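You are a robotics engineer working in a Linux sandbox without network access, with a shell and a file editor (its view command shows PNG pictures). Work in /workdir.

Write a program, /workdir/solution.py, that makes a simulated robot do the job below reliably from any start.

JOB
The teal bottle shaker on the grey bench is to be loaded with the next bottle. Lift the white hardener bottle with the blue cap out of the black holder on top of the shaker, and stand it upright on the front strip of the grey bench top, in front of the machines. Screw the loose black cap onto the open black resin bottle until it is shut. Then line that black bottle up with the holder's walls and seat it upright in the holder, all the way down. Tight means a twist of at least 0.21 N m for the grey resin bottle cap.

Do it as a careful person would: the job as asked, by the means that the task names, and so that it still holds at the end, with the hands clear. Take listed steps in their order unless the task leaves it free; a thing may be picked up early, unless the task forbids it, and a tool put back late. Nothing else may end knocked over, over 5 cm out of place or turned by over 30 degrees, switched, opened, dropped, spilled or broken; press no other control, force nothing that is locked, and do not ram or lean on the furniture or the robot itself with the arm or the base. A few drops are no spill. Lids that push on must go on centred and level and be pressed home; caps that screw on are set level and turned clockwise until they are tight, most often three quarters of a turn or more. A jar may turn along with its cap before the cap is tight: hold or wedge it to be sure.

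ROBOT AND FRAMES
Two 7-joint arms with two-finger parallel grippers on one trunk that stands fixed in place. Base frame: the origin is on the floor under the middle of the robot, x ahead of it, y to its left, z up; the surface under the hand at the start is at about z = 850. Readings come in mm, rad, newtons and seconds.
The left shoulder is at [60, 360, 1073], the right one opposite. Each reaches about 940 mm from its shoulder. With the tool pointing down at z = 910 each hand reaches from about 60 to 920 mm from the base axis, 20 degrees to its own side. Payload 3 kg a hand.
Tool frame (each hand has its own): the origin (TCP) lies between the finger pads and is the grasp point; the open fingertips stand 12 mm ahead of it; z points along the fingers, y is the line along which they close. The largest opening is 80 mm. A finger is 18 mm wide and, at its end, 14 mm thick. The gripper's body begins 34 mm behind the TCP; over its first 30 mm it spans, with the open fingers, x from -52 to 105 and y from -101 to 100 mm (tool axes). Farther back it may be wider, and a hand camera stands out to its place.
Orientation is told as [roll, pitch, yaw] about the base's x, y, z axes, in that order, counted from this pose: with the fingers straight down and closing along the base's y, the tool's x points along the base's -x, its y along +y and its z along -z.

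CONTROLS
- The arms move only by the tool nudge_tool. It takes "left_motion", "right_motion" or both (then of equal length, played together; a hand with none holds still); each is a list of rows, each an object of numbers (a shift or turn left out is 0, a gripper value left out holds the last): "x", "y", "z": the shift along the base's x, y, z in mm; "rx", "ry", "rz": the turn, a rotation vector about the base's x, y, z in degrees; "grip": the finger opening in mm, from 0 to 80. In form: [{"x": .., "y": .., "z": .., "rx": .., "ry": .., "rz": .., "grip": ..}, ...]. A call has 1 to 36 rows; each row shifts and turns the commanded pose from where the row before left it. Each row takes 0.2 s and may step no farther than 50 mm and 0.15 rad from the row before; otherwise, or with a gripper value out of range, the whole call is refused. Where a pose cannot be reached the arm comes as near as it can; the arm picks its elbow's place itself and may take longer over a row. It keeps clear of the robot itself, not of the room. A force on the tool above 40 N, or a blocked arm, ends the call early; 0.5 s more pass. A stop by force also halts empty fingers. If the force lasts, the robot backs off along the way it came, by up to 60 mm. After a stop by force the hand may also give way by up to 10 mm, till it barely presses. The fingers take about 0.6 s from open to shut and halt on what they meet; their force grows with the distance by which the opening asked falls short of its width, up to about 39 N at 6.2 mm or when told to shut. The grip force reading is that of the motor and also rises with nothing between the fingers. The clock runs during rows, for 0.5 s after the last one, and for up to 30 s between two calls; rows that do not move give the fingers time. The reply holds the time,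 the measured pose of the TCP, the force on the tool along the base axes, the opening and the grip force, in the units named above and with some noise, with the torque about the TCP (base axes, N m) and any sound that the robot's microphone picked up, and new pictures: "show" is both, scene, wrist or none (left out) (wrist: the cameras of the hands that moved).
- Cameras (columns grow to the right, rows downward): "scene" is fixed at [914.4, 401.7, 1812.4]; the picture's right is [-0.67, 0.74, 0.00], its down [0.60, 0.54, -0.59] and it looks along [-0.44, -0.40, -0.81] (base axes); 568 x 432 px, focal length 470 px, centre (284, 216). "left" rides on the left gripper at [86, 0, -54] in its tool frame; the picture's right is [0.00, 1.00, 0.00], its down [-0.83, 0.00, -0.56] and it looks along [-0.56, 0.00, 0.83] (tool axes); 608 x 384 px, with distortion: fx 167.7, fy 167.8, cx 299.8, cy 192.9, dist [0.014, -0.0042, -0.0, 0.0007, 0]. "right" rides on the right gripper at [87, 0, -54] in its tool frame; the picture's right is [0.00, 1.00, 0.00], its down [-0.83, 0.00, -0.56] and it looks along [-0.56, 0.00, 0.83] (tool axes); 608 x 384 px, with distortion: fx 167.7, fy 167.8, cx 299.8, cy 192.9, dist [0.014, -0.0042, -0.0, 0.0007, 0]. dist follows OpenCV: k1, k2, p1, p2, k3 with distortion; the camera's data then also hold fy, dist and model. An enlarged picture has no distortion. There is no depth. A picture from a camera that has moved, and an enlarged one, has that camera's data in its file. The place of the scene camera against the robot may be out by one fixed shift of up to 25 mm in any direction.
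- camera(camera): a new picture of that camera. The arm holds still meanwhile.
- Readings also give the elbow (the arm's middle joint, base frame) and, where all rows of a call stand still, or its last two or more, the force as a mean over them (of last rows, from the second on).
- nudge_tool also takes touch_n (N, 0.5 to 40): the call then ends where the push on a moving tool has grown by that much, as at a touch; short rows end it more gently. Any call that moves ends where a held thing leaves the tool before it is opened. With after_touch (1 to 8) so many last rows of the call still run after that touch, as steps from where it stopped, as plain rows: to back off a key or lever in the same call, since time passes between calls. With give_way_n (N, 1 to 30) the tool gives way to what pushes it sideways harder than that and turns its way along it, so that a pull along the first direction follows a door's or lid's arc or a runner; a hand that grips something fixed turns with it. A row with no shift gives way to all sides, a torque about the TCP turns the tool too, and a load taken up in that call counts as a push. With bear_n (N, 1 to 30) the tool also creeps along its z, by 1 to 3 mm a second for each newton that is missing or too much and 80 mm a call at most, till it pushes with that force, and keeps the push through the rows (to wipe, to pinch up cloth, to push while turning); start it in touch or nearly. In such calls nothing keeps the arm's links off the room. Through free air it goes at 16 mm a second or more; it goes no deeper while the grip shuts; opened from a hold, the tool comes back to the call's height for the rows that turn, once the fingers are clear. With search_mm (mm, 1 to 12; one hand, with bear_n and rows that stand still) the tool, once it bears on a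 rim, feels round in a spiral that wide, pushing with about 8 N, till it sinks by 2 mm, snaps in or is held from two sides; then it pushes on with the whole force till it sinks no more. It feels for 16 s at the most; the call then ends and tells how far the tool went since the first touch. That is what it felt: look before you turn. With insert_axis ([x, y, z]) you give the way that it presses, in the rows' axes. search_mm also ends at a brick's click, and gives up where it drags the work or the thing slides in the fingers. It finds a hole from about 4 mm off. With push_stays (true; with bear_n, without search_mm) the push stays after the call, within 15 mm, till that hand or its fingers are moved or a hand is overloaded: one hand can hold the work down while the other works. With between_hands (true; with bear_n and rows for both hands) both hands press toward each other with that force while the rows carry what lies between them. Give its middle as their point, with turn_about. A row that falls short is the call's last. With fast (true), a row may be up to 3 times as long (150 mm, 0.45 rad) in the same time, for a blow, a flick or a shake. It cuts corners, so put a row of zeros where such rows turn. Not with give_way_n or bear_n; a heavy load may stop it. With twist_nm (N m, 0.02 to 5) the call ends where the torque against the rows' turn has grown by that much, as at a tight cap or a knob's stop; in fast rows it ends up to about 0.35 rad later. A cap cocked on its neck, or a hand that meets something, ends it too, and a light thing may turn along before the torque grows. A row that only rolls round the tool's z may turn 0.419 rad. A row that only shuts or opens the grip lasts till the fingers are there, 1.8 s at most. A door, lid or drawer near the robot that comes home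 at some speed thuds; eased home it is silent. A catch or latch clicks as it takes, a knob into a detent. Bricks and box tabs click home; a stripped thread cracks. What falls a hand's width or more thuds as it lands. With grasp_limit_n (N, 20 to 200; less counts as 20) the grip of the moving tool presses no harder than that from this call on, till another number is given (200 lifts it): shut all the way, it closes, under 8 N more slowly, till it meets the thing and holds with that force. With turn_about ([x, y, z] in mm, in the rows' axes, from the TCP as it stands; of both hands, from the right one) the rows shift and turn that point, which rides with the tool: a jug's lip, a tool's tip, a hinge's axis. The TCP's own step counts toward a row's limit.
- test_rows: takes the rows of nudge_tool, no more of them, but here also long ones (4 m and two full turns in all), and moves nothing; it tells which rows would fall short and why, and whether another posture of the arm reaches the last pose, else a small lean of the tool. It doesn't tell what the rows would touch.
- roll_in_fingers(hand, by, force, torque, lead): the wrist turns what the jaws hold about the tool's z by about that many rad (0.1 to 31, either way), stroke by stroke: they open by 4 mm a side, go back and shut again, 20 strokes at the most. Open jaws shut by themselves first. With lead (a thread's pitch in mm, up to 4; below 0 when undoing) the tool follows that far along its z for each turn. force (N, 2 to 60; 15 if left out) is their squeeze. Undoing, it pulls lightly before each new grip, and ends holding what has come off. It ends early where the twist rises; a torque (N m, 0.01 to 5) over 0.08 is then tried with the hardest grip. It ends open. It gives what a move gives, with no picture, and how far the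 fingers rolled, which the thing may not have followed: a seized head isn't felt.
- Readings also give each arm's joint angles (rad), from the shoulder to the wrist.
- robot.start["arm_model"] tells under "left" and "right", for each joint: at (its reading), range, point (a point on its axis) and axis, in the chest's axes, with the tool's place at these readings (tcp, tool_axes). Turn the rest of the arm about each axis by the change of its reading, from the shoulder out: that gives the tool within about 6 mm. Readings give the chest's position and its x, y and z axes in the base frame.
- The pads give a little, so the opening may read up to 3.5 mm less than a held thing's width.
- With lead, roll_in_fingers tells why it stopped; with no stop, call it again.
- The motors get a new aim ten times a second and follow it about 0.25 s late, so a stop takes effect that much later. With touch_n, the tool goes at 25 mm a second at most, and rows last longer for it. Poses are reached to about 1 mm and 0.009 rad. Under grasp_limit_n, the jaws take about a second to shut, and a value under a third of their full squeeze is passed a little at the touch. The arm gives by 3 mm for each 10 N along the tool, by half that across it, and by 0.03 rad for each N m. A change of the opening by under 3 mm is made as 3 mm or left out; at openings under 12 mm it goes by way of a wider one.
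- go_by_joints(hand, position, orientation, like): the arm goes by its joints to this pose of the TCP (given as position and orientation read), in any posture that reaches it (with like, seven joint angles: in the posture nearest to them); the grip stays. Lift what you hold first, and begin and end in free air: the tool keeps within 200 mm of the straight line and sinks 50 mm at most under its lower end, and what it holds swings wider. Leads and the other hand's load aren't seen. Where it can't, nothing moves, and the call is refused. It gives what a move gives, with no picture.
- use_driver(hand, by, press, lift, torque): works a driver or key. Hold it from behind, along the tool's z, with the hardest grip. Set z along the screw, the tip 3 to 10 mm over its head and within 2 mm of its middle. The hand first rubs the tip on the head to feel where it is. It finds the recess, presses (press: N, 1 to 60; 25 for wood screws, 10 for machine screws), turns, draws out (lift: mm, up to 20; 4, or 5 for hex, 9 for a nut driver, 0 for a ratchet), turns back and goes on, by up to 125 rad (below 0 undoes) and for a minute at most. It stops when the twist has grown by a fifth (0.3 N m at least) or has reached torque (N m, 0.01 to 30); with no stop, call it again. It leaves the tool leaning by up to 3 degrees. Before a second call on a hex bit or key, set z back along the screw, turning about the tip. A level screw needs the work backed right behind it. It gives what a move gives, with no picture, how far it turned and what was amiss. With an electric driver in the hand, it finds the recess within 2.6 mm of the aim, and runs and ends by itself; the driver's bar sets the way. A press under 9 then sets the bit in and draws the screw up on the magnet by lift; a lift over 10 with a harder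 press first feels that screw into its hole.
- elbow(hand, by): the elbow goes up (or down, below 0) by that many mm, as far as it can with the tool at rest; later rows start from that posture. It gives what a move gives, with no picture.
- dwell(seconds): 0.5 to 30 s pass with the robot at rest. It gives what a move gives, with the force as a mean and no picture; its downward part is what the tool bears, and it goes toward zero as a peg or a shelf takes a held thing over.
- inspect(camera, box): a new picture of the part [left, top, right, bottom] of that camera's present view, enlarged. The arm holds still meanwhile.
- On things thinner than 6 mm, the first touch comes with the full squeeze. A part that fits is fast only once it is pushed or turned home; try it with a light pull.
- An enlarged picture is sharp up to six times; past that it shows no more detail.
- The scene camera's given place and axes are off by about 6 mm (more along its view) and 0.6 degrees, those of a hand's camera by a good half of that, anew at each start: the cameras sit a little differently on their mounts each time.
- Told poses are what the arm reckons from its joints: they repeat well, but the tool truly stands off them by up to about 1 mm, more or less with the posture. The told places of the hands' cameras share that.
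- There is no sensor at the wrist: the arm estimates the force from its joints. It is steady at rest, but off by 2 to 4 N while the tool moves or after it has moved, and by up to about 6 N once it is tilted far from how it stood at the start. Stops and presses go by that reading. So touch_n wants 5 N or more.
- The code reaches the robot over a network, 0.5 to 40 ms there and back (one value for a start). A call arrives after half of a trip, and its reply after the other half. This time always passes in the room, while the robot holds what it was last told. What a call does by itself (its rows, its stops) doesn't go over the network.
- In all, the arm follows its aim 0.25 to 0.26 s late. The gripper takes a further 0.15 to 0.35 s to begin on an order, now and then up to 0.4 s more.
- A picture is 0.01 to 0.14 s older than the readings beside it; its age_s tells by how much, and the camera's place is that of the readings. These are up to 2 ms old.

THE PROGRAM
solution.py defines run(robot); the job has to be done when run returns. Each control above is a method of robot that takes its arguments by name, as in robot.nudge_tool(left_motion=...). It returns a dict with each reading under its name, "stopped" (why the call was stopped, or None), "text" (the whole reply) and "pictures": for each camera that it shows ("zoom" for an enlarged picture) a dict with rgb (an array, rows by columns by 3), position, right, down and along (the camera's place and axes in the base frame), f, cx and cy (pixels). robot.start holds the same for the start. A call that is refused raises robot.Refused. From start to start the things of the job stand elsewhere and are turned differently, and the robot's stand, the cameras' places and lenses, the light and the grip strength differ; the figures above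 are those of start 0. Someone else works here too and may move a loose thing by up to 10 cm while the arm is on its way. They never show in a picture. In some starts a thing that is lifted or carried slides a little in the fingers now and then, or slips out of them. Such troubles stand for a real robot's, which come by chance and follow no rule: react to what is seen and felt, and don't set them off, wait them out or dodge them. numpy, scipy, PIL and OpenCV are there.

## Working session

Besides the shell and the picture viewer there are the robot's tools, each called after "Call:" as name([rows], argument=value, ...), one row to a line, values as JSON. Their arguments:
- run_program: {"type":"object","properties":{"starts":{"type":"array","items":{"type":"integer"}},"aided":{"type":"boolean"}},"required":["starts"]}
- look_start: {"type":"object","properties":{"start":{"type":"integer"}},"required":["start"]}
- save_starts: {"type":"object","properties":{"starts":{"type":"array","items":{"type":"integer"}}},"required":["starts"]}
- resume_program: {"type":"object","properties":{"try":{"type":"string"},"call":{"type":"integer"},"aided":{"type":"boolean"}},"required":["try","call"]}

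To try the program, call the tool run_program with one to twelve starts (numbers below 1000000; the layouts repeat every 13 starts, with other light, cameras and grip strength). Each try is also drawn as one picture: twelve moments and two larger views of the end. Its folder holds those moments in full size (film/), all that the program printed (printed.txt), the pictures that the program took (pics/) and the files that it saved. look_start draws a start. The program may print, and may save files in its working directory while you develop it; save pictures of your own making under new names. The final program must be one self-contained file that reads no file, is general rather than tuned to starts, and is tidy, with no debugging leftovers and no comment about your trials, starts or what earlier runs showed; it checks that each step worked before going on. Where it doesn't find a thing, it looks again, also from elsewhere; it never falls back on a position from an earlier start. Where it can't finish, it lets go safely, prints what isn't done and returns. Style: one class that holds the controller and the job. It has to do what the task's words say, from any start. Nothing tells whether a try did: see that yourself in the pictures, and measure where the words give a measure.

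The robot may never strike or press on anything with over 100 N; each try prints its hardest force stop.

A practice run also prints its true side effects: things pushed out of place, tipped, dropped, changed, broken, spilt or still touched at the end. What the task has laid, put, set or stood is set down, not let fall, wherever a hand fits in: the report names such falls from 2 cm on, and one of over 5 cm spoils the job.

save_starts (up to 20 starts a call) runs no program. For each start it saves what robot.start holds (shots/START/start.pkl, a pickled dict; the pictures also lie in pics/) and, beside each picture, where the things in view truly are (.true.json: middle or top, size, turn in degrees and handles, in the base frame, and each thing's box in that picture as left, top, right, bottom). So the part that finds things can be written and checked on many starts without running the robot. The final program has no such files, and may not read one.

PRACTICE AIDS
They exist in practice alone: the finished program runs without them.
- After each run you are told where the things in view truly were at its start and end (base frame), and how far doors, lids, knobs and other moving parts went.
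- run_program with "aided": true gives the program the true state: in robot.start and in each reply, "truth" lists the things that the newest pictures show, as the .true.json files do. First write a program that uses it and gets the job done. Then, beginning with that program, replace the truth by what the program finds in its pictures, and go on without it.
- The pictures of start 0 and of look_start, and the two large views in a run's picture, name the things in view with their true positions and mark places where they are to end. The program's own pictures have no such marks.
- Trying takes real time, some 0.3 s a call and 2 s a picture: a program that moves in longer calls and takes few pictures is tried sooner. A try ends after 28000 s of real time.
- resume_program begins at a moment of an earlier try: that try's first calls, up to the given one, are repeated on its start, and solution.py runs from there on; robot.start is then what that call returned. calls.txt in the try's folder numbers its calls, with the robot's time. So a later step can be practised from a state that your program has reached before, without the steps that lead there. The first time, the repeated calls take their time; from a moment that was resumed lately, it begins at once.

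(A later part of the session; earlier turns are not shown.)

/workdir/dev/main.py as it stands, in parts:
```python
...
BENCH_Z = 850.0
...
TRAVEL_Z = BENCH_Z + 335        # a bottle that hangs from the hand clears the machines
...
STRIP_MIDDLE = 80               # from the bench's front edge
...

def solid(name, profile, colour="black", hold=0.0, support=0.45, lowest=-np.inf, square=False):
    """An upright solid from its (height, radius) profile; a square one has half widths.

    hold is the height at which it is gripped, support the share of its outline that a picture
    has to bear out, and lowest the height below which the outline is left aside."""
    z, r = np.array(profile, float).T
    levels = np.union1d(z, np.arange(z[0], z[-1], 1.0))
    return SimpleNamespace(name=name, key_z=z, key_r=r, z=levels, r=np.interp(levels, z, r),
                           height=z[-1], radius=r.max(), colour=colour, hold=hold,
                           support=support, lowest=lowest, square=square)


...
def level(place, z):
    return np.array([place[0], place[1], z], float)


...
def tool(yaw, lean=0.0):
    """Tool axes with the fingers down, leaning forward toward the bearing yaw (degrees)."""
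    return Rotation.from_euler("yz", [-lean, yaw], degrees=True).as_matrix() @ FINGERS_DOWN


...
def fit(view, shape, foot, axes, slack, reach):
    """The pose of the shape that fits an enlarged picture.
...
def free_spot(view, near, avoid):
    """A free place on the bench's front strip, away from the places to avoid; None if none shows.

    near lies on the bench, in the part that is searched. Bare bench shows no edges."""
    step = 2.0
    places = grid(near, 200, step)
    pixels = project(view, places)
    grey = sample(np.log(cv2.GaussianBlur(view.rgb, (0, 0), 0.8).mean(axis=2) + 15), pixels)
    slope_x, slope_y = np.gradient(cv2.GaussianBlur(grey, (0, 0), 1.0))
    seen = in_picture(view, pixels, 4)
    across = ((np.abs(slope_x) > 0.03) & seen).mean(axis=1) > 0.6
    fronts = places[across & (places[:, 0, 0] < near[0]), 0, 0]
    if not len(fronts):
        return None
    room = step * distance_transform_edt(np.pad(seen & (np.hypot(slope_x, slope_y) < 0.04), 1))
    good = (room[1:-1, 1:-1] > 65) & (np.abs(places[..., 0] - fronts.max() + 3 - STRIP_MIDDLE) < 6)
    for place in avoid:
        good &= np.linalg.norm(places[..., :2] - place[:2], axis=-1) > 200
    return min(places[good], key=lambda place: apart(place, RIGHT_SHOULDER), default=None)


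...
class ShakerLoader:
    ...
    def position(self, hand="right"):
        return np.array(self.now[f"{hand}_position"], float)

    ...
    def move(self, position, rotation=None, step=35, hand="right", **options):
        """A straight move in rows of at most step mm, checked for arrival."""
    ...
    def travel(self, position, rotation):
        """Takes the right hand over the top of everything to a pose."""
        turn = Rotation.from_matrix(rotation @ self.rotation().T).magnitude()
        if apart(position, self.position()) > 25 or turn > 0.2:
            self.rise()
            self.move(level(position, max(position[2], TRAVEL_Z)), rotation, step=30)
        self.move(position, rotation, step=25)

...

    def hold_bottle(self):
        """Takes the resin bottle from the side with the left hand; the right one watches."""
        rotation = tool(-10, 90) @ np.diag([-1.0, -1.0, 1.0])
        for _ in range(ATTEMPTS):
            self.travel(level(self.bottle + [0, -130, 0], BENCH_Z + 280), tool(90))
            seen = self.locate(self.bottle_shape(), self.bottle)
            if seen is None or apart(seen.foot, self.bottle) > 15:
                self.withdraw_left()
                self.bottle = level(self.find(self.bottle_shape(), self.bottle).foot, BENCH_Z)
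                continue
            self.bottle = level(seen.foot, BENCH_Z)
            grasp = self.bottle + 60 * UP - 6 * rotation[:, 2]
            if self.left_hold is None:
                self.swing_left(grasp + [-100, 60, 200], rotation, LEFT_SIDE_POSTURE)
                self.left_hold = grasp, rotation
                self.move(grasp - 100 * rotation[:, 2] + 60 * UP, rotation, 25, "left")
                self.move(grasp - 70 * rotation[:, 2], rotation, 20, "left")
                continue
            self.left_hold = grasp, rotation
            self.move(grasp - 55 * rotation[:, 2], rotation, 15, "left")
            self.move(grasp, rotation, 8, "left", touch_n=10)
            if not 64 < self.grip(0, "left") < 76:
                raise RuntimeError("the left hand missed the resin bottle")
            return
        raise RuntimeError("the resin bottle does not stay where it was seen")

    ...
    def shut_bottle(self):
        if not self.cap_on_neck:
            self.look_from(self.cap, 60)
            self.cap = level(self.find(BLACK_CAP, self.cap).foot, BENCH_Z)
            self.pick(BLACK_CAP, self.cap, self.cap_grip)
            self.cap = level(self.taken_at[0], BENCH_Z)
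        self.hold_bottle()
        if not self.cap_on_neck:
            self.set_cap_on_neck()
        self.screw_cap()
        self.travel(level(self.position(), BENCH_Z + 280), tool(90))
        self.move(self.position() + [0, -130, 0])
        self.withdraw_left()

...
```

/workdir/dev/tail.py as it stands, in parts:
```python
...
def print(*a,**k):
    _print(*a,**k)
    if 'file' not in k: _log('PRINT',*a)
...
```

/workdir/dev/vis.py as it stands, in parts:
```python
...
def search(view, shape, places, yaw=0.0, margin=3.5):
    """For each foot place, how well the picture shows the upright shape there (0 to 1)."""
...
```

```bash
    def run(self):
        steps = [("find the resin bottle and its cap", self.survey),
                 ("stand the hardener on the front strip", self.unload_hardener),
                 ("screw the cap onto the resin bottle", self.shut_bottle),
                 ("seat the resin bottle in the holder", self.seat_bottle)]
        for index, (name, step) in enumerate(steps):
            if not self.attempt(name, step):
                print("Not done:", "; ".join(rest for rest, _ in steps[index:]))
                return
        print("The shaker is loaded.")

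    def attempt(self, name, step):
        for _ in range(ATTEMPTS):
            try:
                step()
                return True
            except (RuntimeError, self.robot.Refused) as trouble:
                print(f"Could not {name}: {trouble}")
            try:
                self.recover()
            except (RuntimeError, self.robot.Refused) as trouble:
                print(f"Could not take the hands clear: {trouble}")
        return False


def run(robot):
    ShakerLoader(robot).run()
E
cat > dev/tail.py <<'E'


# ======== dev logging (not part of the final program)
import pickle, inspect as _insp, time as _time
_out=open('log.txt','w'); _n=[0]; _me=[None]; _truth={}; _calls=[0]
_NAMES={'the black cap':'grey resin bottle cap','the hardener':'hardener bottle cap','the resin bottle':'grey resin bottle','the holder':'bottle shaker holder'}
np.set_printoptions(precision=1,suppress=True,linewidth=200)
def _where():
    return '>'.join(f.function for f in reversed(_insp.stack(0)[2:]) if f.function in vars(ShakerLoader) and f.function not in('run','attempt','call','rows','measure','move'))
def _log(*a): print(f"[{_calls[0]} {_me[0].now['time_s']:.0f}s]",*a,file=_out,flush=True)
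_print=print
def print(*a,**k):
    _print(*a,**k)
    if 'file' not in k: _log('PRINT',*a)
_fit=fit
def fit(view,shape,foot,axes,slack,reach):
    r=_fit(view,shape,foot,axes,slack,reach); _n[0]+=1
    t=_truth.get(_NAMES[shape.name]); e=''
    if t:
        c=np.array(t['centre'],float); c[2]=t.get('foot_top_z',[946])[0]; e=f"err {r.foot-c} ttilt {t.get('tilt')}"
    w=_where()
    _log(f"fit{_n[0]} {w} {shape.name[4:]} {r.foot} d0 {r.foot-foot} tilt {tilt(r.axes):.1f} sup {r.support:.2f}",e)
    pickle.dump(dict(pic=view.picture,mount=_me[0].mount,shape=vars(shape),foot0=foot,axes0=axes,slack=slack,reach=reach,foot=r.foot,axes=r.axes,truth=t,where=w,tcp=_me[0].position(),wide=_me[0].wide),open(f'f{_n[0]:03d}.pkl','wb'))
    return r
_cal=calibrate
def calibrate(things):
    m,w=_cal(things); _log('mount',m[:3],np.degrees(m[3:]).round(2).tolist(),'worst %.2f'%w,[len(t) for t in things]); return m,w
_lab=label_bearing
def label_bearing(b):
    r=_lab(b); t=_truth.get('grey resin bottle'); _log('label',r,t and t['yaw']-90); return r
_fs=free_spot
def free_spot(view,near,avoid):
    r=_fs(view,near,avoid); t=_truth.get('resin bench front edge'); _log('spot',r,t and t['top']); pickle.dump(dict(pic=view.picture,mount=_me[0].mount,near=near,avoid=avoid),open(f'spot{_calls[0]}.pkl','wb')); return r
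_call=ShakerLoader.call; _last={}
def _call2(self,control,**k):
    _me[0]=self; _calls[0]+=1
    r=_call(self,control,**k)
    if control=='camera': self.wide=r['pictures']['right']
    for t in r.get('truth') or []:
        _truth[t['name']]=t
        if t['name'] in('grey resin bottle','grey resin bottle cap','hardener bottle') and self.taken_at is None:
            c=np.array(t['centre'])
            if t['name'] in _last and np.abs(c-_last[t['name']]).max()>3: _log('NOW',t['name'],c,'was',_last[t['name']],'tilt',t['tilt'])
            _last[t['name']]=c
    ex=[l[:110] for l in r['text'].split('\n') if l and not l.startswith(('left_','right_','chest','time')) and 'joints allow' not in l and control not in('camera','inspect')]
    if ex: _log(control,_where(),self.position(),'w',self.now['right_grip_width'],ex)
    return r
ShakerLoader.call=_call2
E
cat > dev/mk.sh <<'E'
#!/bin/bash
cd /workdir; if [ "$1" = final ]; then cp dev/main.py solution.py; else cat dev/main.py dev/tail.py > solution.py; fi; python -m py_compile solution.py && python -m pyflakes solution.py 2>/dev/null; rm -rf __pycache__; wc -l solution.py
E
chmod +x dev/mk.sh; dev/mk.sh dev
```

```text
816 solution.py
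```

Call:
run_program(starts=[7], aided=true)

```text
start 7: the program ran to its end; ended at 382 s after 351 calls; force stops 0; side effects: none; picture: runs/012_start7/film.png
truly, at the start (base frame, mm): hardener bottle middle [740.0, -190.0, 1020.0], turned 90.0 degrees; resin bench front edge top [510.0, 360.0, 850.0], turned -90.0 degrees; grey resin bottle middle [533.0, -105.0, 934.0], turned -131.0 degrees; hardener bottle cap middle [740.0, -190.0, 1087.0], turned 90.0 degrees; ultrasonic cleaner lid middle [754.0, 130.0, 1005.0], turned to -0.0 degrees (shut 0.0, open 95.0); stirring stick middle [646.0, -460.0, 920.0], turned 90.0 degrees; bottle shaker plug middle [690.0, -345.0, 882.0], turned 90.0 degrees; bottle shaker holder middle [740.0, -190.0, 960.0], slid to -0.0 (shut -8.0, open 8.0); stirrer pot middle [630.0, -460.0, 890.0], turned 90.0 degrees; ultrasonic cleaner clean button middle [674.0, 155.0, 898.0], slid to -0.0 (shut 0.0, open 3.0); sooty hot end middle [520.0, 80.0, 873.0], turned -90.0 degrees; ultrasonic cleaner power switch middle [674.0, 200.0, 902.0], turned to -7.0 degrees (shut -7.0, open 7.0); sooty hot end middle [520.0, 150.0, 873.0], turned -90.0 degrees; bottle shaker mix button middle [645.0, -175.0, 898.0], slid to -0.0 (shut 0.0, open 3.0); grey resin bottle cap middle [500.0, -250.0, 860.0], turned 90.0 degrees; vacuum pot power switch middle [725.0, -495.0, 905.0], turned to -7.0 degrees (shut -7.0, open 7.0)
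truly, at the end (base frame, mm): hardener bottle middle [499.0, 234.0, 924.0], turned 129.0 degrees; resin bench front edge top [510.0, 360.0, 850.0], turned -90.0 degrees; grey resin bottle middle [533.0, -105.0, 934.0], turned -131.0 degrees; grey resin bottle cap middle [500.0, -249.0, 860.0], turned 91.0 degrees; bottle shaker mix button middle [645.0, -175.0, 898.0], slid to -0.0 (shut 0.0, open 3.0); bottle shaker holder middle [740.0, -190.0, 960.0], slid to -0.0 (shut -8.0, open 8.0); bottle shaker power switch middle [645.0, -135.0, 902.0], turned to -7.0 degrees (shut -7.0, open 7.0); bottle shaker plug middle [690.0, -345.0, 882.0], turned 90.0 degrees; stirring stick middle [646.0, -460.0, 920.0], turned 90.0 degrees; bottle shaker middle [740.0, -190.0, 892.0], turned -90.0 degrees; stirrer pot middle [630.0, -460.0, 890.0], turned 90.0 degrees; mixing cup middle [520.0, -530.0, 893.0], turned -110.0 degrees; curing chamber door middle [662.0, 466.0, 1044.0], turned to 0.0 degrees (shut 0.0, open 110.0); washed resin rabbit middle [514.0, 510.0, 882.0], turned -90.0 degrees; bottle shaker cord middle [780.0, -316.0, 865.0]; vacuum pot power switch middle [725.0, -495.0, 905.0], turned to -7.0 degrees (shut -7.0, open 7.0)
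truly, parts that move: ultrasonic cleaner lid turns from 0 (shut) to 95 (open) degrees: -0 at the start, -0 to -0 on the way, -0 at the end; bottle shaker holder slides from -8 (shut) to 8 (open) mm: -0 at the start, -0 to -0 on the way, -0 at the end; ultrasonic cleaner clean button slides from 0 (shut) to 3 (open) mm: -0 at the start, -0 to -0 on the way, -0 at the end; ultrasonic cleaner power switch turns from -7 (shut) to 7 (open) degrees: -7 at the start, -7 to -7 on the way, -7 at the end; bottle shaker mix button slides from 0 (shut) to 3 (open) mm: -0 at the start, -0 to -0 on the way, -0 at the end; vacuum pot power switch turns from -7 (shut) to 7 (open) degrees: -7 at the start, -7 to -7 on the way, -7 at the end; bottle shaker power switch turns from -7 (shut) to 7 (open) degrees: -7 at the start, -7 to -7 on the way, -7 at the end; vacuum pot lid turns from 0 (shut) to 100 (open) degrees: -0 at the start, -0 to -0 on the way, -0 at the end
Could not screw the cap onto the resin bottle: the resin bottle does not stay where it was seen
Could not screw the cap onto the resin bottle: the resin bottle does not stay where it was seen
Could not screw the cap onto the resin bottle: the resin bottle does not stay where it was seen
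Could not screw the cap onto the resin bottle: the resin bottle does not stay where it was seen
Not done: screw the cap onto the resin bottle; seat the resin bottle in the holder
```

```bash
cd /workdir && cut -c1-220 $(ls -d runs/*/ | tail -1)/log.txt
```

```text
[4 5s] fit1 survey>find>locate resin bottle [ 531.2 -103.6  849. ] d0 [ 1.2  1.4 -1. ] tilt 0.4 sup 0.68 err [-1.8  1.4 -1. ] ttilt 0
[6 5s] fit2 survey>find>locate black cap [ 498.6 -249.   848.5] d0 [ 1.4  0.6 -1.5] tilt 0.8 sup 0.96 err [-1.4  1.  -1.5] ttilt 0
[11 14s] fit3 survey>locate black cap [ 500.  -250.   848.4] d0 [ 0.3  0.  -1.6] tilt 0.8 sup 0.99 err [-0.   0.  -1.6] ttilt 0
[13 14s] fit4 survey>locate resin bottle [ 532.5 -104.7  847.4] d0 [-0.7  0.9 -2.6] tilt 0.2 sup 0.91 err [-0.5  0.3 -2.6] ttilt 0
[18 20s] fit5 survey>locate black cap [ 499.2 -250.1  847. ] d0 [ 0.5  0.9 -3. ] tilt 0.3 sup 1.00 err [-0.8 -0.1 -3. ] ttilt 0
[20 20s] fit6 survey>locate resin bottle [ 531.7 -104.7  847.7] d0 [ 0.5  2.8 -2.3] tilt 0.4 sup 0.81 err [-1.3  0.3 -2.3] ttilt 0
[25 26s] fit7 survey>locate black cap [ 498.4 -249.3  847.9] d0 [ 1.8 -0.3 -2.1] tilt 1.0 sup 1.00 err [-1.6  0.7 -2.1] ttilt 0
[27 26s] fit8 survey>locate resin bottle [ 531.3 -103.9  848.3] d0 [ 2.1  1.7 -1.7] tilt 0.6 sup 0.82 err [-1.7  1.1 -1.7] ttilt 0
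[32 30s] fit9 survey>locate black cap [ 499.8 -249.7  847.1] d0 [ 3.2 -0.7 -2.9] tilt 0.5 sup 1.00 err [-0.2  0.3 -2.9] ttilt 0
[34 30s] fit10 survey>locate resin bottle [ 532.7 -104.   846.7] d0 [ 3.5  2.6 -3.3] tilt 0.3 sup 0.68 err [-0.3  1.  -3.3] ttilt 0
[34 30s] mount [ 1.9  1.9 -1.9] [-0.04, -0.34, -0.03] worst 0.27 [4, 4]
[39 35s] fit11 unload_hardener>find>locate hardener [ 740.1 -189.7 1076.6] d0 [-0.1 -0.1 -0.4] tilt 0.0 sup 1.00 err [ 0.1  0.3 -0.4] ttilt 0
[42 39s] spot [497.2 234.4 850. ] [510.0, 360.0, 850.0]
[46 44s] fit12 unload_hardener>find>locate hardener [ 739.6 -189.1 1076.9] d0 [ 0.5  0.6 -0.1] tilt 0.1 sup 1.00 err [-0.4  0.9 -0.1] ttilt 0
[50 47s] fit13 unload_hardener>pick>locate hardener [ 739.  -189.3 1077.1] d0 [ 0.4 -0.2  0.1] tilt 0.2 sup 0.96 err [-1.   0.7  0.1] ttilt 0
[58 68s] nudge_tool unload_hardener>put_down>lower_to_touch [498.  234.3 991.7] w 39.4 ['stopped in row 32 (right hand): the force on the tool changed by as much as was asked; the commanded pose now ']
[59 70s] NOW hardener bottle [499. 234. 924.] was [ 740. -190. 1020.] tilt 0
[62 71s] fit14 unload_hardener>find>locate hardener [497.5 233.4 981.3] d0 [-1.7 -0.   0.3] tilt 0.2 sup 0.97 err [-1.5 -0.6  0.3] ttilt 0
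[67 79s] fit15 shut_bottle>find>locate black cap [ 499.4 -248.9  849.6] d0 [ 0.8  1.1 -0.4] tilt 0.8 sup 1.00 err [-0.6  1.1 -0.4] ttilt 0
[71 82s] fit16 shut_bottle>pick>cap_grip>find>locate resin bottle [ 532.2 -103.8  849.8] d0 [ 1.   0.8 -0.2] tilt 0.2 sup 0.71 err [-0.8  1.2 -0.2] ttilt 0
[74 85s] fit17 shut_bottle>pick>locate black cap [ 499.2 -249.9  850.6] d0 [ 1.8 -0.   0.6] tilt 0.1 sup 0.99 err [-0.8  0.1  0.6] ttilt 0
[82 97s] fit18 shut_bottle>hold_bottle>locate resin bottle [ 532.3 -103.9  849.9] d0 [-0.8 -2.1 -0.1] tilt 0.1 sup 0.39 err [-0.7  1.1 -0.1] ttilt 0
[83 97s] fit19 shut_bottle>hold_bottle>locate resin bottle [ 406.2 -226.8  850. ] d0 [-0.  3.  0.] tilt 0.6 sup 0.13 err [-126.8 -121.8    0. ] ttilt 0
[85 97s] fit20 shut_bottle>hold_bottle>find>locate resin bottle [ 532.4 -103.8  849.7] d0 [-0.8 -2.  -0.3] tilt 0.1 sup 0.40 err [-0.6  1.2 -0.3] ttilt 0
[86 97s] fit21 shut_bottle>hold_bottle>find>locate resin bottle [ 406.  -227.2  849.9] d0 [-0.2  2.6 -0.1] tilt 0.3 sup 0.13 err [-127.  -122.2   -0.1] ttilt 0
[91 103s] fit22 shut_bottle>hold_bottle>find>locate resin bottle [ 532.2 -104.   849.7] d0 [ 2.1 -0.2 -0.3] tilt 0.2 sup 0.76 err [-0.8  1.  -0.3] ttilt 0
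[95 108s] fit23 shut_bottle>hold_bottle>locate resin bottle [ 532.5 -103.7  849.9] d0 [-0.7 -2.7 -0.1] tilt 0.2 sup 0.39 err [-0.5  1.3 -0.1] ttilt 0
[96 108s] fit24 shut_bottle>hold_bottle>locate resin bottle [ 405.4 -226.9  849.9] d0 [ 0.2  3.1 -0.1] tilt 0.7 sup 0.14 err [-127.6 -121.9   -0.1] ttilt 0
[98 108s] fit25 shut_bottle>hold_bottle>find>locate resin bottle [ 532.5 -103.7  849.7] d0 [-0.7 -0.7 -0.3] tilt 0.1 sup 0.39 err [-0.5  1.3 -0.3] ttilt 0
[99 108s] fit26 shut_bottle>hold_bottle>find>locate resin bottle [ 405.7 -227.1  849.9] d0 [ 0.5  2.9 -0.1] tilt 0.6 sup 0.14 err [-127.3 -122.1   -0.1] ttilt 0
[104 113s] fit27 shut_bottle>hold_bottle>find>locate resin bottle [ 532.5 -104.   849.8] d0 [ 2.2  0.  -0.2] tilt 0.2 sup 0.78 err [-0.5  1.  -0.2] ttilt 0
[108 118s] fit28 shut_bottle>hold_bottle>locate resin bottle [ 532.4 -103.8  849.8] d0 [-1.  -3.9 -0.2] tilt 0.3 sup 0.39 err [-0.6  1.2 -0.2] ttilt 0
[109 118s] fit29 shut_bottle>hold_bottle>locate resin bottle [ 405.3 -226.   849.8] d0 [-1.1  3.  -0.2] tilt 0.9 sup 0.13 err [-127.7 -121.    -0.2] ttilt 0
[111 118s] fit30 shut_bottle>hold_bottle>find>locate resin bottle [ 532.3 -103.7  849.9] d0 [-1.1 -1.8 -0.1] tilt 0.2 sup 0.39 err [-0.7  1.3 -0.1] ttilt 0
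[112 118s] fit31 shut_bottle>hold_bottle>find>locate resin bottle [ 406.2 -226.1  849.9] d0 [-0.2  2.9 -0.1] tilt 0.8 sup 0.13 err [-126.8 -121.1   -0.1] ttilt 0
[117 124s] fit32 shut_bottle>hold_bottle>find>locate resin bottle [ 532.2 -103.6  849.6] d0 [ 2.7  0.4 -0.4] tilt 0.2 sup 0.78 err [-0.8  1.4 -0.4] ttilt 0
[121 128s] fit33 shut_bottle>hold_bottle>locate resin bottle [ 532.3 -103.7  849.8] d0 [-0.9 -2.1 -0.2] tilt 0.1 sup 0.40 err [-0.7  1.3 -0.2] ttilt 0
[122 128s] fit34 shut_bottle>hold_bottle>locate resin bottle [ 406.1 -226.7  850. ] d0 [-0.1  2.9 -0. ] tilt 0.4 sup 0.12 err [-126.9 -121.7   -0. ] ttilt 0
[124 128s] fit35 shut_bottle>hold_bottle>find>locate resin bottle [ 532.2 -103.8  849.9] d0 [-0.9 -2.2 -0.1] tilt 0.2 sup 0.40 err [-0.8  1.2 -0.1] ttilt 0
[125 128s] fit36 shut_bottle>hold_bottle>find>locate resin bottle [ 405.3 -226.6  849.9] d0 [-0.9  3.  -0.1] tilt 0.5 sup 0.14 err [-127.7 -121.6   -0.1] ttilt 0
[130 134s] fit37 shut_bottle>hold_bottle>find>locate resin bottle [ 532.2 -104.   849.7] d0 [ 2.1  0.5 -0.3] tilt 0.2 sup 0.77 err [-0.8  1.  -0.3] ttilt 0
[130 134s] PRINT Could not screw the cap onto the resin bottle: the resin bottle does not stay where it was seen
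[133 147s] nudge_tool recover>lower_to_touch [ 499.9 -248.9  865.2] w 38.4 ['stopped in row 32 (right hand): the force on the tool changed by as much as was asked; the commanded pose now ']
[139 155s] fit38 shut_bottle>find>locate black cap [ 499.7 -247.8  849.7] d0 [ 0.8  1.3 -0.3] tilt 0.6 sup 1.00 err [-0.3  1.2 -0.3] ttilt 0
[143 159s] fit39 shut_bottle>pick>cap_grip>find>locate resin bottle [ 532.4 -104.1  849.9] d0 [ 0.2  0.9 -0.1] tilt 0.2 sup 0.73 err [-0.6  0.9 -0.1] ttilt 0
[146 161s] fit40 shut_bottle>pick>locate black cap [ 499.8 -248.9  850.7] d0 [ 2.  -0.1  0.7] tilt 0.1 sup 1.00 err [-0.2  0.1  0.7] ttilt 0
[154 173s] fit41 shut_bottle>hold_bottle>locate resin bottle [ 532.4 -103.6  849.7] d0 [-0.  -1.5 -0.3] tilt 0.2 sup 0.39 err [-0.6  1.4 -0.3] ttilt 0
[155 173s] fit42 shut_bottle>hold_bottle>locate resin bottle [ 395.1 -221.7  850.1] d0 [-1.3  2.4  0.1] tilt 0.5 sup 0.18 err [-137.9 -116.7    0.1] ttilt 0
[157 173s] fit43 shut_bottle>hold_bottle>find>locate resin bottle [ 532.3 -103.7  849.8] d0 [-0.1 -2.6 -0.2] tilt 0.2 sup 0.39 err [-0.7  1.3 -0.2] ttilt 0
[158 173s] fit44 shut_bottle>hold_bottle>find>locate resin bottle [ 394.8 -221.5  850. ] d0 [-1.6  2.6  0. ] tilt 0.4 sup 0.17 err [-138.2 -116.5    0. ] ttilt 0
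[163 179s] fit45 shut_bottle>hold_bottle>find>locate resin bottle [ 532.4 -103.7  849.8] d0 [ 2.   0.4 -0.2] tilt 0.2 sup 0.77 err [-0.6  1.3 -0.2] ttilt 0
[167 184s] fit46 shut_bottle>hold_bottle>locate resin bottle [ 532.5 -103.7  849.8] d0 [ 0.2 -2.  -0.2] tilt 0.2 sup 0.40 err [-0.5  1.3 -0.2] ttilt 0
[168 184s] fit47 shut_bottle>hold_bottle>locate resin bottle [ 405.9 -225.9  849.9] d0 [-0.4  2.7 -0.1] tilt 0.7 sup 0.13 err [-127.1 -120.9   -0.1] ttilt 0
[170 184s] fit48 shut_bottle>hold_bottle>find>locate resin bottle [ 532.5 -103.8  849.8] d0 [ 0.1 -2.1 -0.2] tilt 0.2 sup 0.39 err [-0.5  1.2 -0.2] ttilt 0
[171 184s] fit49 shut_bottle>hold_bottle>find>locate resin bottle [ 406.2 -226.1  849.9] d0 [-0.1  2.5 -0.1] tilt 0.6 sup 0.13 err [-126.8 -121.1   -0.1] ttilt 0
[176 190s] fit50 shut_bottle>hold_bottle>find>locate resin bottle [ 532.3 -103.8  849.7] d0 [ 2.9 -0.1 -0.3] tilt 0.2 sup 0.78 err [-0.7  1.2 -0.3] ttilt 0
[180 194s] fit51 shut_bottle>hold_bottle>locate resin bottle [ 532.5 -104.2  850.1] d0 [ 0.2 -0.5  0.1] tilt 0.4 sup 0.41 err [-0.5  0.8  0.1] ttilt 0
[181 194s] fit52 shut_bottle>hold_bottle>locate resin bottle [ 407.8 -227.5  850.2] d0 [1.6 2.3 0.2] tilt 0.4 sup 0.14 err [-125.2 -122.5    0.2] ttilt 0
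[183 194s] fit53 shut_bottle>hold_bottle>find>locate resin bottle [ 532.5 -104.   849.9] d0 [ 0.2 -2.2 -0.1] tilt 0.3 sup 0.39 err [-0.5  1.  -0.1] ttilt 0
[184 194s] fit54 shut_bottle>hold_bottle>find>locate resin bottle [ 406.3 -226.8  849.8] d0 [ 0.   3.  -0.2] tilt 0.6 sup 0.14 err [-126.7 -121.8   -0.2] ttilt 0
[189 200s] fit55 shut_bottle>hold_bottle>find>locate resin bottle [ 532.2 -104.1  849.9] d0 [ 2.   0.7 -0.1] tilt 0.2 sup 0.78 err [-0.8  0.9 -0.1] ttilt 0
[193 204s] fit56 shut_bottle>hold_bottle>locate resin bottle [ 532.1 -104.2  850. ] d0 [-0.1 -3.  -0. ] tilt 0.3 sup 0.40 err [-0.9  0.8 -0. ] ttilt 0
[194 204s] fit57 shut_bottle>hold_bottle>locate resin bottle [ 406.8 -227.3  850.1] d0 [0.6 2.8 0.1] tilt 0.4 sup 0.13 err [-126.2 -122.3    0.1] ttilt 0
[196 204s] fit58 shut_bottle>hold_bottle>find>locate resin bottle [ 532.3 -104.   849.9] d0 [-0.9 -2.9 -0.1] tilt 0.3 sup 0.40 err [-0.7  1.  -0.1] ttilt 0
[197 204s] fit59 shut_bottle>hold_bottle>find>locate resin bottle [ 405.9 -226.2  849.9] d0 [-0.3  3.9 -0.1] tilt 0.9 sup 0.14 err [-127.1 -121.2   -0.1] ttilt 0
[202 211s] fit60 shut_bottle>hold_bottle>find>locate resin bottle [ 532.1 -103.9  849.7] d0 [ 1.9  0.2 -0.3] tilt 0.1 sup 0.77 err [-0.9  1.1 -0.3] ttilt 0
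[202 211s] PRINT Could not screw the cap onto the resin bottle: the resin bottle does not stay where it was seen
[205 224s] nudge_tool recover>lower_to_touch [ 500.2 -248.4  864.4] w 38.4 ['stopped in row 33 (right hand): the force on the tool changed by as much as was asked; the commanded pose now ']
[211 231s] fit61 shut_bottle>find>locate black cap [ 500.  -247.6  849.6] d0 [ 1.5  1.1 -0.4] tilt 0.8 sup 1.00 err [-0.   1.4 -0.4] ttilt 0
[215 235s] fit62 shut_bottle>pick>cap_grip>find>locate resin bottle [ 532.4 -103.8  849.6] d0 [ 0.2  1.1 -0.4] tilt 0.1 sup 0.74 err [-0.6  1.2 -0.4] ttilt 0
[218 238s] fit63 shut_bottle>pick>locate black cap [ 499.7 -248.5  850.6] d0 [1.7 0.1 0.6] tilt 0.1 sup 1.00 err [-0.3  0.5  0.6] ttilt 0
[226 250s] fit64 shut_bottle>hold_bottle>locate resin bottle [ 532.5 -103.9  849.9] d0 [-0.9 -3.1 -0.1] tilt 0.2 sup 0.39 err [-0.5  1.1 -0.1] ttilt 0
[227 250s] fit65 shut_bottle>hold_bottle>locate resin bottle [ 405.9 -226.6  850. ] d0 [-0.5  3.2 -0. ] tilt 0.3 sup 0.13 err [-127.1 -121.6   -0. ] ttilt 0
[229 250s] fit66 shut_bottle>hold_bottle>find>locate resin bottle [ 532.6 -103.9  849.8] d0 [ 0.2 -2.1 -0.2] tilt 0.2 sup 0.39 err [-0.4  1.1 -0.2] ttilt 0
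[230 250s] fit67 shut_bottle>hold_bottle>find>locate resin bottle [ 405.7 -226.7  850. ] d0 [-0.7  3.1  0. ] tilt 0.3 sup 0.13 err [-127.3 -121.7    0. ] ttilt 0
[235 256s] fit68 shut_bottle>hold_bottle>find>locate resin bottle [ 532.3 -104.3  849.8] d0 [ 2.9 -0.5 -0.2] tilt 0.2 sup 0.77 err [-0.7  0.7 -0.2] ttilt 0
[239 260s] fit69 shut_bottle>hold_bottle>locate resin bottle [ 532.5 -103.6  849.8] d0 [-0.7 -1.3 -0.2] tilt 0.1 sup 0.37 err [-0.5  1.4 -0.2] ttilt 0
[240 260s] fit70 shut_bottle>hold_bottle>locate resin bottle [ 406.  -226.5  849.8] d0 [-0.3  3.8 -0.2] tilt 0.9 sup 0.13 err [-127.  -121.5   -0.2] ttilt 0
[242 260s] fit71 shut_bottle>hold_bottle>find>locate resin bottle [ 532.6 -103.7  849.8] d0 [-0.7 -2.4 -0.2] tilt 0.2 sup 0.36 err [-0.4  1.3 -0.2] ttilt 0
[243 260s] fit72 shut_bottle>hold_bottle>find>locate resin bottle [ 406.1 -226.9  849.8] d0 [-0.2  3.4 -0.2] tilt 0.7 sup 0.13 err [-126.9 -121.9   -0.2] ttilt 0
[248 266s] fit73 shut_bottle>hold_bottle>find>locate resin bottle [ 532.1 -104.2  849.7] d0 [ 2.8  0.1 -0.3] tilt 0.2 sup 0.77 err [-0.9  0.8 -0.3] ttilt 0
[252 271s] fit74 shut_bottle>hold_bottle>locate resin bottle [ 532.5 -104.   849.8] d0 [-0.6 -2.8 -0.2] tilt 0.3 sup 0.38 err [-0.5  1.  -0.2] ttilt 0
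[253 271s] fit75 shut_bottle>hold_bottle>locate resin bottle [ 406.5 -226.8  850. ] d0 [0.4 3.4 0. ] tilt 0.7 sup 0.14 err [-126.5 -121.8    0. ] ttilt 0
[255 271s] fit76 shut_bottle>hold_bottle>find>locate resin bottle [ 532.5 -103.9  849.7] d0 [-0.6 -2.7 -0.3] tilt 0.2 sup 0.37 err [-0.5  1.1 -0.3] ttilt 0
[256 271s] fit77 shut_bottle>hold_bottle>find>locate resin bottle [ 405.9 -227.   849.9] d0 [-0.2  3.2 -0.1] tilt 0.6 sup 0.13 err [-127.1 -122.    -0.1] ttilt 0
[261 276s] fit78 shut_bottle>hold_bottle>find>locate resin bottle [ 532.3 -104.   849.8] d0 [ 2.2  0.2 -0.2] tilt 0.2 sup 0.75 err [-0.7  1.  -0.2] ttilt 0
[265 281s] fit79 shut_bottle>hold_bottle>locate resin bottle [ 532.4 -103.9  850. ] d0 [-0.9 -2.9  0. ] tilt 0.2 sup 0.37 err [-0.6  1.1  0. ] ttilt 0
[266 281s] fit80 shut_bottle>hold_bottle>locate resin bottle [ 405.4 -226.6  849.8] d0 [-0.9  3.4 -0.2] tilt 0.8 sup 0.13 err [-127.6 -121.6   -0.2] ttilt 0
[268 281s] fit81 shut_bottle>hold_bottle>find>locate resin bottle [ 532.4 -103.8  849.9] d0 [-0.9 -2.8 -0.1] tilt 0.2 sup 0.38 err [-0.6  1.2 -0.1] ttilt 0
[269 281s] fit82 shut_bottle>hold_bottle>find>locate resin bottle [ 406.7 -227.6  850.1] d0 [0.4 2.4 0.1] tilt 0.3 sup 0.13 err [-126.3 -122.6    0.1] ttilt 0
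[274 287s] fit83 shut_bottle>hold_bottle>find>locate resin bottle [ 532.3 -104.1  849.9] d0 [ 2.  -0.1 -0.1] tilt 0.2 sup 0.75 err [-0.7  0.9 -0.1] ttilt 0
[274 287s] PRINT Could not screw the cap onto the resin bottle: the resin bottle does not stay where it was seen
[277 300s] nudge_tool recover>lower_to_touch [ 500.  -247.7  865.4] w 38.4 ['stopped in row 33 (right hand): the force on the tool changed by as much as was asked; the commanded pose now ']
[283 308s] fit84 shut_bottle>find>locate black cap [ 499.7 -247.4  849.8] d0 [ 1.2  1.5 -0.2] tilt 0.7 sup 1.00 err [-1.3  0.6 -0.2] ttilt 0
[287 312s] fit85 shut_bottle>pick>cap_grip>find>locate resin bottle [ 532.4 -103.8  849.7] d0 [ 0.1  1.2 -0.3] tilt 0.1 sup 0.71 err [-0.6  1.2 -0.3] ttilt 0
[290 314s] fit86 shut_bottle>pick>locate black cap [ 499.7 -248.5  850.6] d0 [ 2.  -1.1  0.6] tilt 0.1 sup 1.00 err [-1.3 -0.5  0.6] ttilt 0
[298 326s] fit87 shut_bottle>hold_bottle>locate resin bottle [ 532.4 -104.   849.9] d0 [-1.  -3.1 -0.1] tilt 0.3 sup 0.39 err [-0.6  1.  -0.1] ttilt 0
[299 326s] fit88 shut_bottle>hold_bottle>locate resin bottle [ 406.7 -226.   850. ] d0 [0.3 3.8 0. ] tilt 0.8 sup 0.14 err [-126.3 -121.     0. ] ttilt 0
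[301 326s] fit89 shut_bottle>hold_bottle>find>locate resin bottle [ 532.5 -103.9  849.9] d0 [-0.9 -3.1 -0.1] tilt 0.2 sup 0.39 err [-0.5  1.1 -0.1] ttilt 0
[302 326s] fit90 shut_bottle>hold_bottle>find>locate resin bottle [ 406.3 -226.5  850.1] d0 [-0.2  3.3  0.1] tilt 0.5 sup 0.14 err [-126.7 -121.5    0.1] ttilt 0
[307 332s] fit91 shut_bottle>hold_bottle>find>locate resin bottle [ 532.1 -104.1  849.6] d0 [ 2.7 -0.3 -0.4] tilt 0.2 sup 0.76 err [-0.9  0.9 -0.4] ttilt 0
[311 337s] fit92 shut_bottle>hold_bottle>locate resin bottle [ 532.5 -103.9  849.8] d0 [-0.6 -0.7 -0.2] tilt 0.2 sup 0.37 err [-0.5  1.1 -0.2] ttilt 0
[312 337s] fit93 shut_bottle>hold_bottle>locate resin bottle [ 407.1 -227.1  850.1] d0 [1.  2.  0.1] tilt 0.3 sup 0.14 err [-125.9 -122.1    0.1] ttilt 0
[314 337s] fit94 shut_bottle>hold_bottle>find>locate resin bottle [ 532.4 -104.   849.8] d0 [-0.7 -2.8 -0.2] tilt 0.2 sup 0.37 err [-0.6  1.  -0.2] ttilt 0
[315 337s] fit95 shut_bottle>hold_bottle>find>locate resin bottle [ 408.1 -227.6  850.3] d0 [2.  1.6 0.3] tilt 0.4 sup 0.13 err [-124.9 -122.6    0.3] ttilt 0
[320 343s] fit96 shut_bottle>hold_bottle>find>locate resin bottle [ 532.4 -104.   849.8] d0 [ 2.3  0.1 -0.2] tilt 0.2 sup 0.77 err [-0.6  1.  -0.2] ttilt 0
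[324 347s] fit97 shut_bottle>hold_bottle>locate resin bottle [ 532.5 -103.7  849.8] d0 [-0.8 -1.7 -0.2] tilt 0.3 sup 0.39 err [-0.5  1.3 -0.2] ttilt 0
[325 347s] fit98 shut_bottle>hold_bottle>locate resin bottle [ 406.7 -227.2  850.1] d0 [0.3 2.9 0.1] tilt 0.3 sup 0.13 err [-126.3 -122.2    0.1] ttilt 0
[327 347s] fit99 shut_bottle>hold_bottle>find>locate resin bottle [ 532.5 -103.8  849.8] d0 [-0.9 -2.7 -0.2] tilt 0.3 sup 0.39 err [-0.5  1.2 -0.2] ttilt 0
[328 347s] fit100 shut_bottle>hold_bottle>find>locate resin bottle [ 406.6 -227.   850. ] d0 [0.3 2.1 0. ] tilt 0.4 sup 0.13 err [-126.4 -122.     0. ] ttilt 0
[333 353s] fit101 shut_bottle>hold_bottle>find>locate resin bottle [ 532.3 -104.1  849.7] d0 [ 1.9 -0.  -0.3] tilt 0.2 sup 0.77 err [-0.7  0.9 -0.3] ttilt 0
[337 358s] fit102 shut_bottle>hold_bottle>locate resin bottle [ 532.7 -104.   849.8] d0 [-0.6 -2.9 -0.2] tilt 0.3 sup 0.39 err [-0.3  1.  -0.2] ttilt 0
[338 358s] fit103 shut_bottle>hold_bottle>locate resin bottle [ 409.2 -228.1  850.4] d0 [3.  2.  0.4] tilt 0.6 sup 0.12 err [-123.8 -123.1    0.4] ttilt 0
[340 358s] fit104 shut_bottle>hold_bottle>find>locate resin bottle [ 532.6 -103.9  849.9] d0 [-0.7 -2.8 -0.1] tilt 0.3 sup 0.39 err [-0.4  1.1 -0.1] ttilt 0
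[341 358s] fit105 shut_bottle>hold_bottle>find>locate resin bottle [ 408.2 -227.2  850.2] d0 [0.9 2.8 0.2] tilt 0.5 sup 0.13 err [-124.8 -122.2    0.2] ttilt 0
[346 364s] fit106 shut_bottle>hold_bottle>find>locate resin bottle [ 532.2 -103.8  849.6] d0 [ 2.9  0.3 -0.4] tilt 0.2 sup 0.77 err [-0.8  1.2 -0.4] ttilt 0
[346 364s] PRINT Could not screw the cap onto the resin bottle: the resin bottle does not stay where it was seen
[349 377s] nudge_tool recover>lower_to_touch [ 499.8 -248.9  865.5] w 38.4 ['stopped in row 33 (right hand): the force on the tool changed by as much as was asked; the commanded pose now ']
[351 382s] PRINT Not done: screw the cap onto the resin bottle; seat the resin bottle in the holder
```

```bash
cd /workdir && python - <<'E'
s=open('dev/main.py').read()
s=s.replace("self.travel(level(self.bottle + [0, -130, 0], BENCH_Z + 280), tool(90))","self.stand_by()")
s=s.replace('''        self.travel(level(self.position(), BENCH_Z + 280), tool(90))
        self.move(self.position() + [0, -130, 0])
''','''        self.stand_by()
''')
s=s.replace('''    def hold_bottle(self):''','''    def stand_by(self):
        """Takes the right hand out of the left one's way, with the resin bottle in its view."""
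        self.travel(level(self.bottle + [0, -120, 0], TRAVEL_Z), tool(90, 20))

    def hold_bottle(self):''')
s=s.replace("support=0.45, lowest","support=0.4, lowest")
s=s.replace("(np.abs(places[..., 0] - fronts.max() + 3 - STRIP_MIDDLE) < 6)","(np.abs(places[..., 0] - fronts.max() - STRIP_MIDDLE) < 3)")
open('dev/main.py','w').write(s)
E
cat > dev/sum.py <<'E'
import sys,glob,re
runs=sys.argv[1:] or [sorted(glob.glob('/workdir/runs/*'))[-1].split('/')[-1][:3]]
for pat in runs:
  for run in sorted(glob.glob(f'/workdir/runs/{pat}*')):
    print('==',run.split('/')[-1]); sup=[]
    for l in open(run+'/log.txt'):
        l=l.rstrip(); m=re.match(r'\[(\d+) \S+\] fit(\d+) (\S+) (.*?) \[.*tilt (\S+) sup (\S+)\s*(?:err \[(.*?)\])?',l)
        if m:
            w=m[3].split('>'); w=[a for a in w if a not in('find','locate')][-1]
            err=max(map(abs,map(float,m[7].split()))) if m[7] else 0
            s=f"{'' if sup and sup[-1][0]==w else w[:9]+':'}{m[4].split()[-1][0]}{m[6][1:] if m[6][0]=='0' else '1'}"+(f'(#{m[2]} e{err:.0f})' if err>2.5 and w!='survey' or err>8 else '')+(f'(#{m[2]} t{m[5]})' if float(m[5])>1.5 else '')
            sup.append((w,s))
        elif 'the force on the tool changed' in l:
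            m=re.search(r'(\w+)>lower_to_touch \[(.*?)\]',l)
            sup.append(('',f'<{m[2].split()[2]}>' if m else '<<'+l[:100]+'>>'))
        elif 'torque grew' in l: sup.append(('','<twist '+re.search(r'row \d+',l)[0]+'>'))
        elif 'fingers rolled' in l: sup.append(('','<'+re.search(r'rolled: \S+',l)[0][:-2]+(' tight>' if 'rose to the torque' in l else l[-120:]+'>')))
        elif ' NOW ' in l and ('hardener' in l and ' 924.] was' in l and '1020.]' in l or '1015.] was' in l or '1012.] was' in l or '1030.] was' in l or '1108.] was' in l): pass
        elif 'mount' in l and 'worst' in l: sup.append(('','{'+l[l.index('worst'):]+'}'))
        elif '] label ' in l: sup.append(('','{'+' '.join(a[:6] for a in l.split()[2:])+'}'))
        elif '] spot ' in l: sup.append(('','{'+l[l.index('spot'):]+'}'))
        else: sup.append(('','\n  '+l[:230]+'\n '))
    print(' ',' '.join(s for _,s in sup))
E
dev/mk.sh dev
```

```text
819 solution.py
```

Call:
run_program(starts=[7,114], aided=true)

```text
start 7: the program ran to its end; ended at 232 s after 161 calls; force stops 0; side effects: none; picture: runs/013_start7/film.png
truly, at the start (base frame, mm): hardener bottle middle [740.0, -190.0, 1020.0], turned 90.0 degrees; resin bench front edge top [510.0, 360.0, 850.0], turned -90.0 degrees; grey resin bottle middle [533.0, -105.0, 934.0], turned -131.0 degrees; hardener bottle cap middle [740.0, -190.0, 1087.0], turned 90.0 degrees; ultrasonic cleaner lid middle [754.0, 130.0, 1005.0], turned to -0.0 degrees (shut 0.0, open 95.0); stirring stick middle [646.0, -460.0, 920.0], turned 90.0 degrees; bottle shaker plug middle [690.0, -345.0, 882.0], turned 90.0 degrees; bottle shaker holder middle [740.0, -190.0, 960.0], slid to -0.0 (shut -8.0, open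 8.0); stirrer pot middle [630.0, -460.0, 890.0], turned 90.0 degrees; ultrasonic cleaner clean button middle [674.0, 155.0, 898.0], slid to -0.0 (shut 0.0, open 3.0); sooty hot end middle [520.0, 80.0, 873.0], turned -90.0 degrees; ultrasonic cleaner power switch middle [674.0, 200.0, 902.0], turned to -7.0 degrees (shut -7.0, open 7.0); sooty hot end middle [520.0, 150.0, 873.0], turned -90.0 degrees; bottle shaker mix button middle [645.0, -175.0, 898.0], slid to -0.0 (shut 0.0, open 3.0); grey resin bottle cap middle [500.0, -250.0, 860.0], turned 90.0 degrees; vacuum pot power switch middle [725.0, -495.0, 905.0], turned to -7.0 degrees (shut -7.0, open 7.0)
truly, at the end (base frame, mm): hardener bottle middle [499.0, 235.0, 924.0], turned 129.0 degrees; resin bench front edge top [510.0, 360.0, 850.0], turned -90.0 degrees; grey resin bottle middle [739.0, -191.0, 1030.0], turned -92.0 degrees; grey resin bottle cap middle [739.0, -191.0, 1108.0], turned -139.0 degrees; bottle shaker holder middle [740.0, -190.0, 960.0], slid to -0.2 (shut -8.0, open 8.0); bottle shaker middle [740.0, -190.0, 892.0], turned -90.0 degrees; bottle shaker mix button middle [645.0, -175.0, 898.0], slid to -0.0 (shut 0.0, open 3.0); bottle shaker power switch middle [645.0, -135.0, 902.0], turned to -7.0 degrees (shut -7.0, open 7.0); bottle shaker plug middle [690.0, -345.0, 882.0], turned 90.0 degrees; sanding stick middle [1040.0, -170.0, 1248.0], turned -90.0 degrees; bottle shaker cord middle [780.0, -316.0, 865.0]; nozzle spanner middle [1040.0, -52.0, 1253.0], turned -90.0 degrees; ultrasonic cleaner lid middle [754.0, 130.0, 1005.0], turned to -0.0 degrees (shut 0.0, open 95.0); stirring stick middle [646.0, -460.0, 920.0], turned 90.0 degrees; stirrer pot middle [630.0, -460.0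, 890.0], turned 90.0 degrees; vacuum pot power switch middle [725.0, -495.0, 905.0], turned to -7.0 degrees (shut -7.0, open 7.0)
truly, parts that move: ultrasonic cleaner lid turns from 0 (shut) to 95 (open) degrees: -0 at the start, -0 to -0 on the way, -0 at the end; bottle shaker holder slides from -8 (shut) to 8 (open) mm: -0 at the start, -0.2 to -0 on the way, -0.2 at the end; ultrasonic cleaner clean button slides from 0 (shut) to 3 (open) mm: -0 at the start, -0 to -0 on the way, -0 at the end; ultrasonic cleaner power switch turns from -7 (shut) to 7 (open) degrees: -7 at the start, -7 to -7 on the way, -7 at the end; bottle shaker mix button slides from 0 (shut) to 3 (open) mm: -0 at the start, -0 to -0 on the way, -0 at the end; vacuum pot power switch turns from -7 (shut) to 7 (open) degrees: -7 at the start, -7 to -7 on the way, -7 at the end; bottle shaker power switch turns from -7 (shut) to 7 (open) degrees: -7 at the start, -7 to -7 on the way, -7 at the end; vacuum pot lid turns from 0 (shut) to 100 (open) degrees: -0 at the start, -0 to -0 on the way, -0 at the end
The shaker is loaded.

start 114: the program ran to its end; ended at 215 s after 148 calls; force stops 0; side effects: none; picture: runs/013_start114/film.png
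truly, at the start (base frame, mm): hardener bottle middle [840.0, -190.0, 1020.0], turned 90.0 degrees; resin bench front edge top [610.0, 360.0, 850.0], turned -90.0 degrees; grey resin bottle middle [616.0, -84.0, 934.0], turned 171.0 degrees; hardener bottle cap middle [840.0, -190.0, 1087.0], turned 90.0 degrees; grey resin bottle cap middle [600.0, -250.0, 860.0], turned 90.0 degrees; bottle shaker mix button middle [745.0, -175.0, 898.0], slid to -0.0 (shut 0.0, open 3.0); bottle shaker holder middle [840.0, -190.0, 960.0], slid to -0.0 (shut -8.0, open 8.0); bottle shaker power switch middle [745.0, -135.0, 902.0], turned to -7.0 degrees (shut -7.0, open 7.0); bottle shaker plug middle [790.0, -345.0, 882.0], turned 90.0 degrees; stirring stick middle [746.0, -460.0, 920.0], turned 90.0 degrees; bottle shaker middle [840.0, -190.0, 892.0], turned -90.0 degrees; stirrer pot middle [730.0, -460.0, 890.0], turned 90.0 degrees; sooty hot end middle [620.0, 80.0, 873.0], turned -90.0 degrees; sooty hot end middle [620.0, 150.0, 873.0], turned -90.0 degrees; mixing cup middle [620.0, -530.0, 893.0], turned -110.0 degrees
truly, at the end (base frame, mm): hardener bottle middle [612.0, 236.0, 924.0], turned 124.0 degrees; resin bench front edge top [610.0, 360.0, 850.0], turned -90.0 degrees; grey resin bottle middle [840.0, -190.0, 1030.0], turned -179.0 degrees; grey resin bottle cap middle [840.0, -190.0, 1108.0], turned -168.0 degrees; bottle shaker holder middle [840.0, -190.0, 960.0], slid to 0.0 (shut -8.0, open 8.0); bottle shaker middle [840.0, -190.0, 892.0], turned -90.0 degrees; bottle shaker mix button middle [745.0, -175.0, 898.0], slid to -0.0 (shut 0.0, open 3.0); bottle shaker power switch middle [745.0, -135.0, 902.0], turned to -7.0 degrees (shut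 -7.0, open 7.0); sanding stick middle [1140.0, -170.0, 1248.0], turned -90.0 degrees; bottle shaker plug middle [790.0, -345.0, 882.0], turned 90.0 degrees; bottle shaker cord middle [881.0, -315.0, 865.0]; nozzle spanner middle [1140.0, -52.0, 1253.0], turned -90.0 degrees; ultrasonic cleaner lid middle [854.0, 130.0, 1005.0], turned to -0.0 degrees (shut 0.0, open 95.0); stirring stick middle [746.0, -460.0, 920.0], turned 90.0 degrees; stirrer pot middle [730.0, -460.0, 890.0], turned 90.0 degrees; vacuum pot power switch middle [825.0, -495.0, 905.0], turned to -7.0 degrees (shut -7.0, open 7.0)
truly, parts that move: bottle shaker mix button slides from 0 (shut) to 3 (open) mm: -0 at the start, -0 to -0 on the way, -0 at the end; bottle shaker holder slides from -8 (shut) to 8 (open) mm: -0 at the start, -0 to -0 on the way, 0 at the end; bottle shaker power switch turns from -7 (shut) to 7 (open) degrees: -7 at the start, -7 to -7 on the way, -7 at the end; ultrasonic cleaner lid turns from 0 (shut) to 95 (open) degrees: -0 at the start, -0 to -0 on the way, -0 at the end; ultrasonic cleaner clean button slides from 0 (shut) to 3 (open) mm: -0 at the start, -0 to -0 on the way, -0 at the end; ultrasonic cleaner power switch turns from -7 (shut) to 7 (open) degrees: -7 at the start, -7 to -7 on the way, -7 at the end; vacuum pot power switch turns from -7 (shut) to 7 (open) degrees: -7 at the start, -7 to -7 on the way, -7 at the end; curing chamber door turns from 0 (shut) to 110 (open) degrees: 0 at the start, 0 to 0 on the way, 0 at the end
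The shaker is loaded.
```

```bash
cd /workdir && python dev/sum.py
```

```text
== 013_start114
  survey:b.93 c1 c1 b.83 c1 b.94 c1 b.91 c1 b.77 {worst 0.23 [4, 4]} unload_ha:h1 {spot [612.  236.5 850. ] [610.0, 360.0, 850.0]} unload_ha:h1 pick:h.96 <990.6> unload_ha:h.96 shut_bott:c1 cap_grip:b.94 pick:c.99 hold_bott:b.89 b.88 set_cap_o:b.71 in_hand:c.72(#21 t1.6) <1032.8> 
  [100 122s] nudge_tool shut_bottle>set_cap_on_neck [ 615.5  -83.  1019.9] w 38.9 ['the right tool went since the first touch: [-0.3, -1.8, -13.0]', 'stopped in row 2 (right hand): it sank and bears again, or is held from two sides;
  <rolled: 4.643 tight> <twist row 3> seat_bott:h.93 b.85 lined_up_:b.81 {label -280.4 80.0} pick:b.76 in_hand:b.58 <1107.9> seat_bott:b.96 
  [148 215s] PRINT The shaker is loaded.
 
== 013_start7
  survey:b.69 c.97 c1 b.90 c1 b.81 c1 b.81 c1 b.69 {worst 0.26 [4, 4]} unload_ha:h1 {spot [499.2 234.3 850. ] [510.0, 360.0, 850.0]} unload_ha:h1 pick:h.96 <990.6> unload_ha:h.97 shut_bott:c1 cap_grip:b.71 pick:c1 hold_bott:b.73 b.76 set_cap_o:b.75 in_hand:c.73 <1033.> 
  [101 123s] nudge_tool shut_bottle>set_cap_on_neck [ 531.7 -104.7 1019.6] w 38.4 ['the right tool went since the first touch: [-1.4, -1.9, -13.5]', 'stopped in row 2 (right hand): it sank and bears again, or is held from two sides;
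  <rolled: 4.643 tight> <twist row 3> seat_bott:h.97 b.84 lined_up_:b.80 {label -220.5 -221.0} pick:b.11(#25 e37) b.46 lined_up_:b.81 {label -220.2 -221.0} pick:b.38 in_hand:b.49 <1107.1> seat_bott:b.96 
  [161 232s] PRINT The shaker is loaded.
 
```

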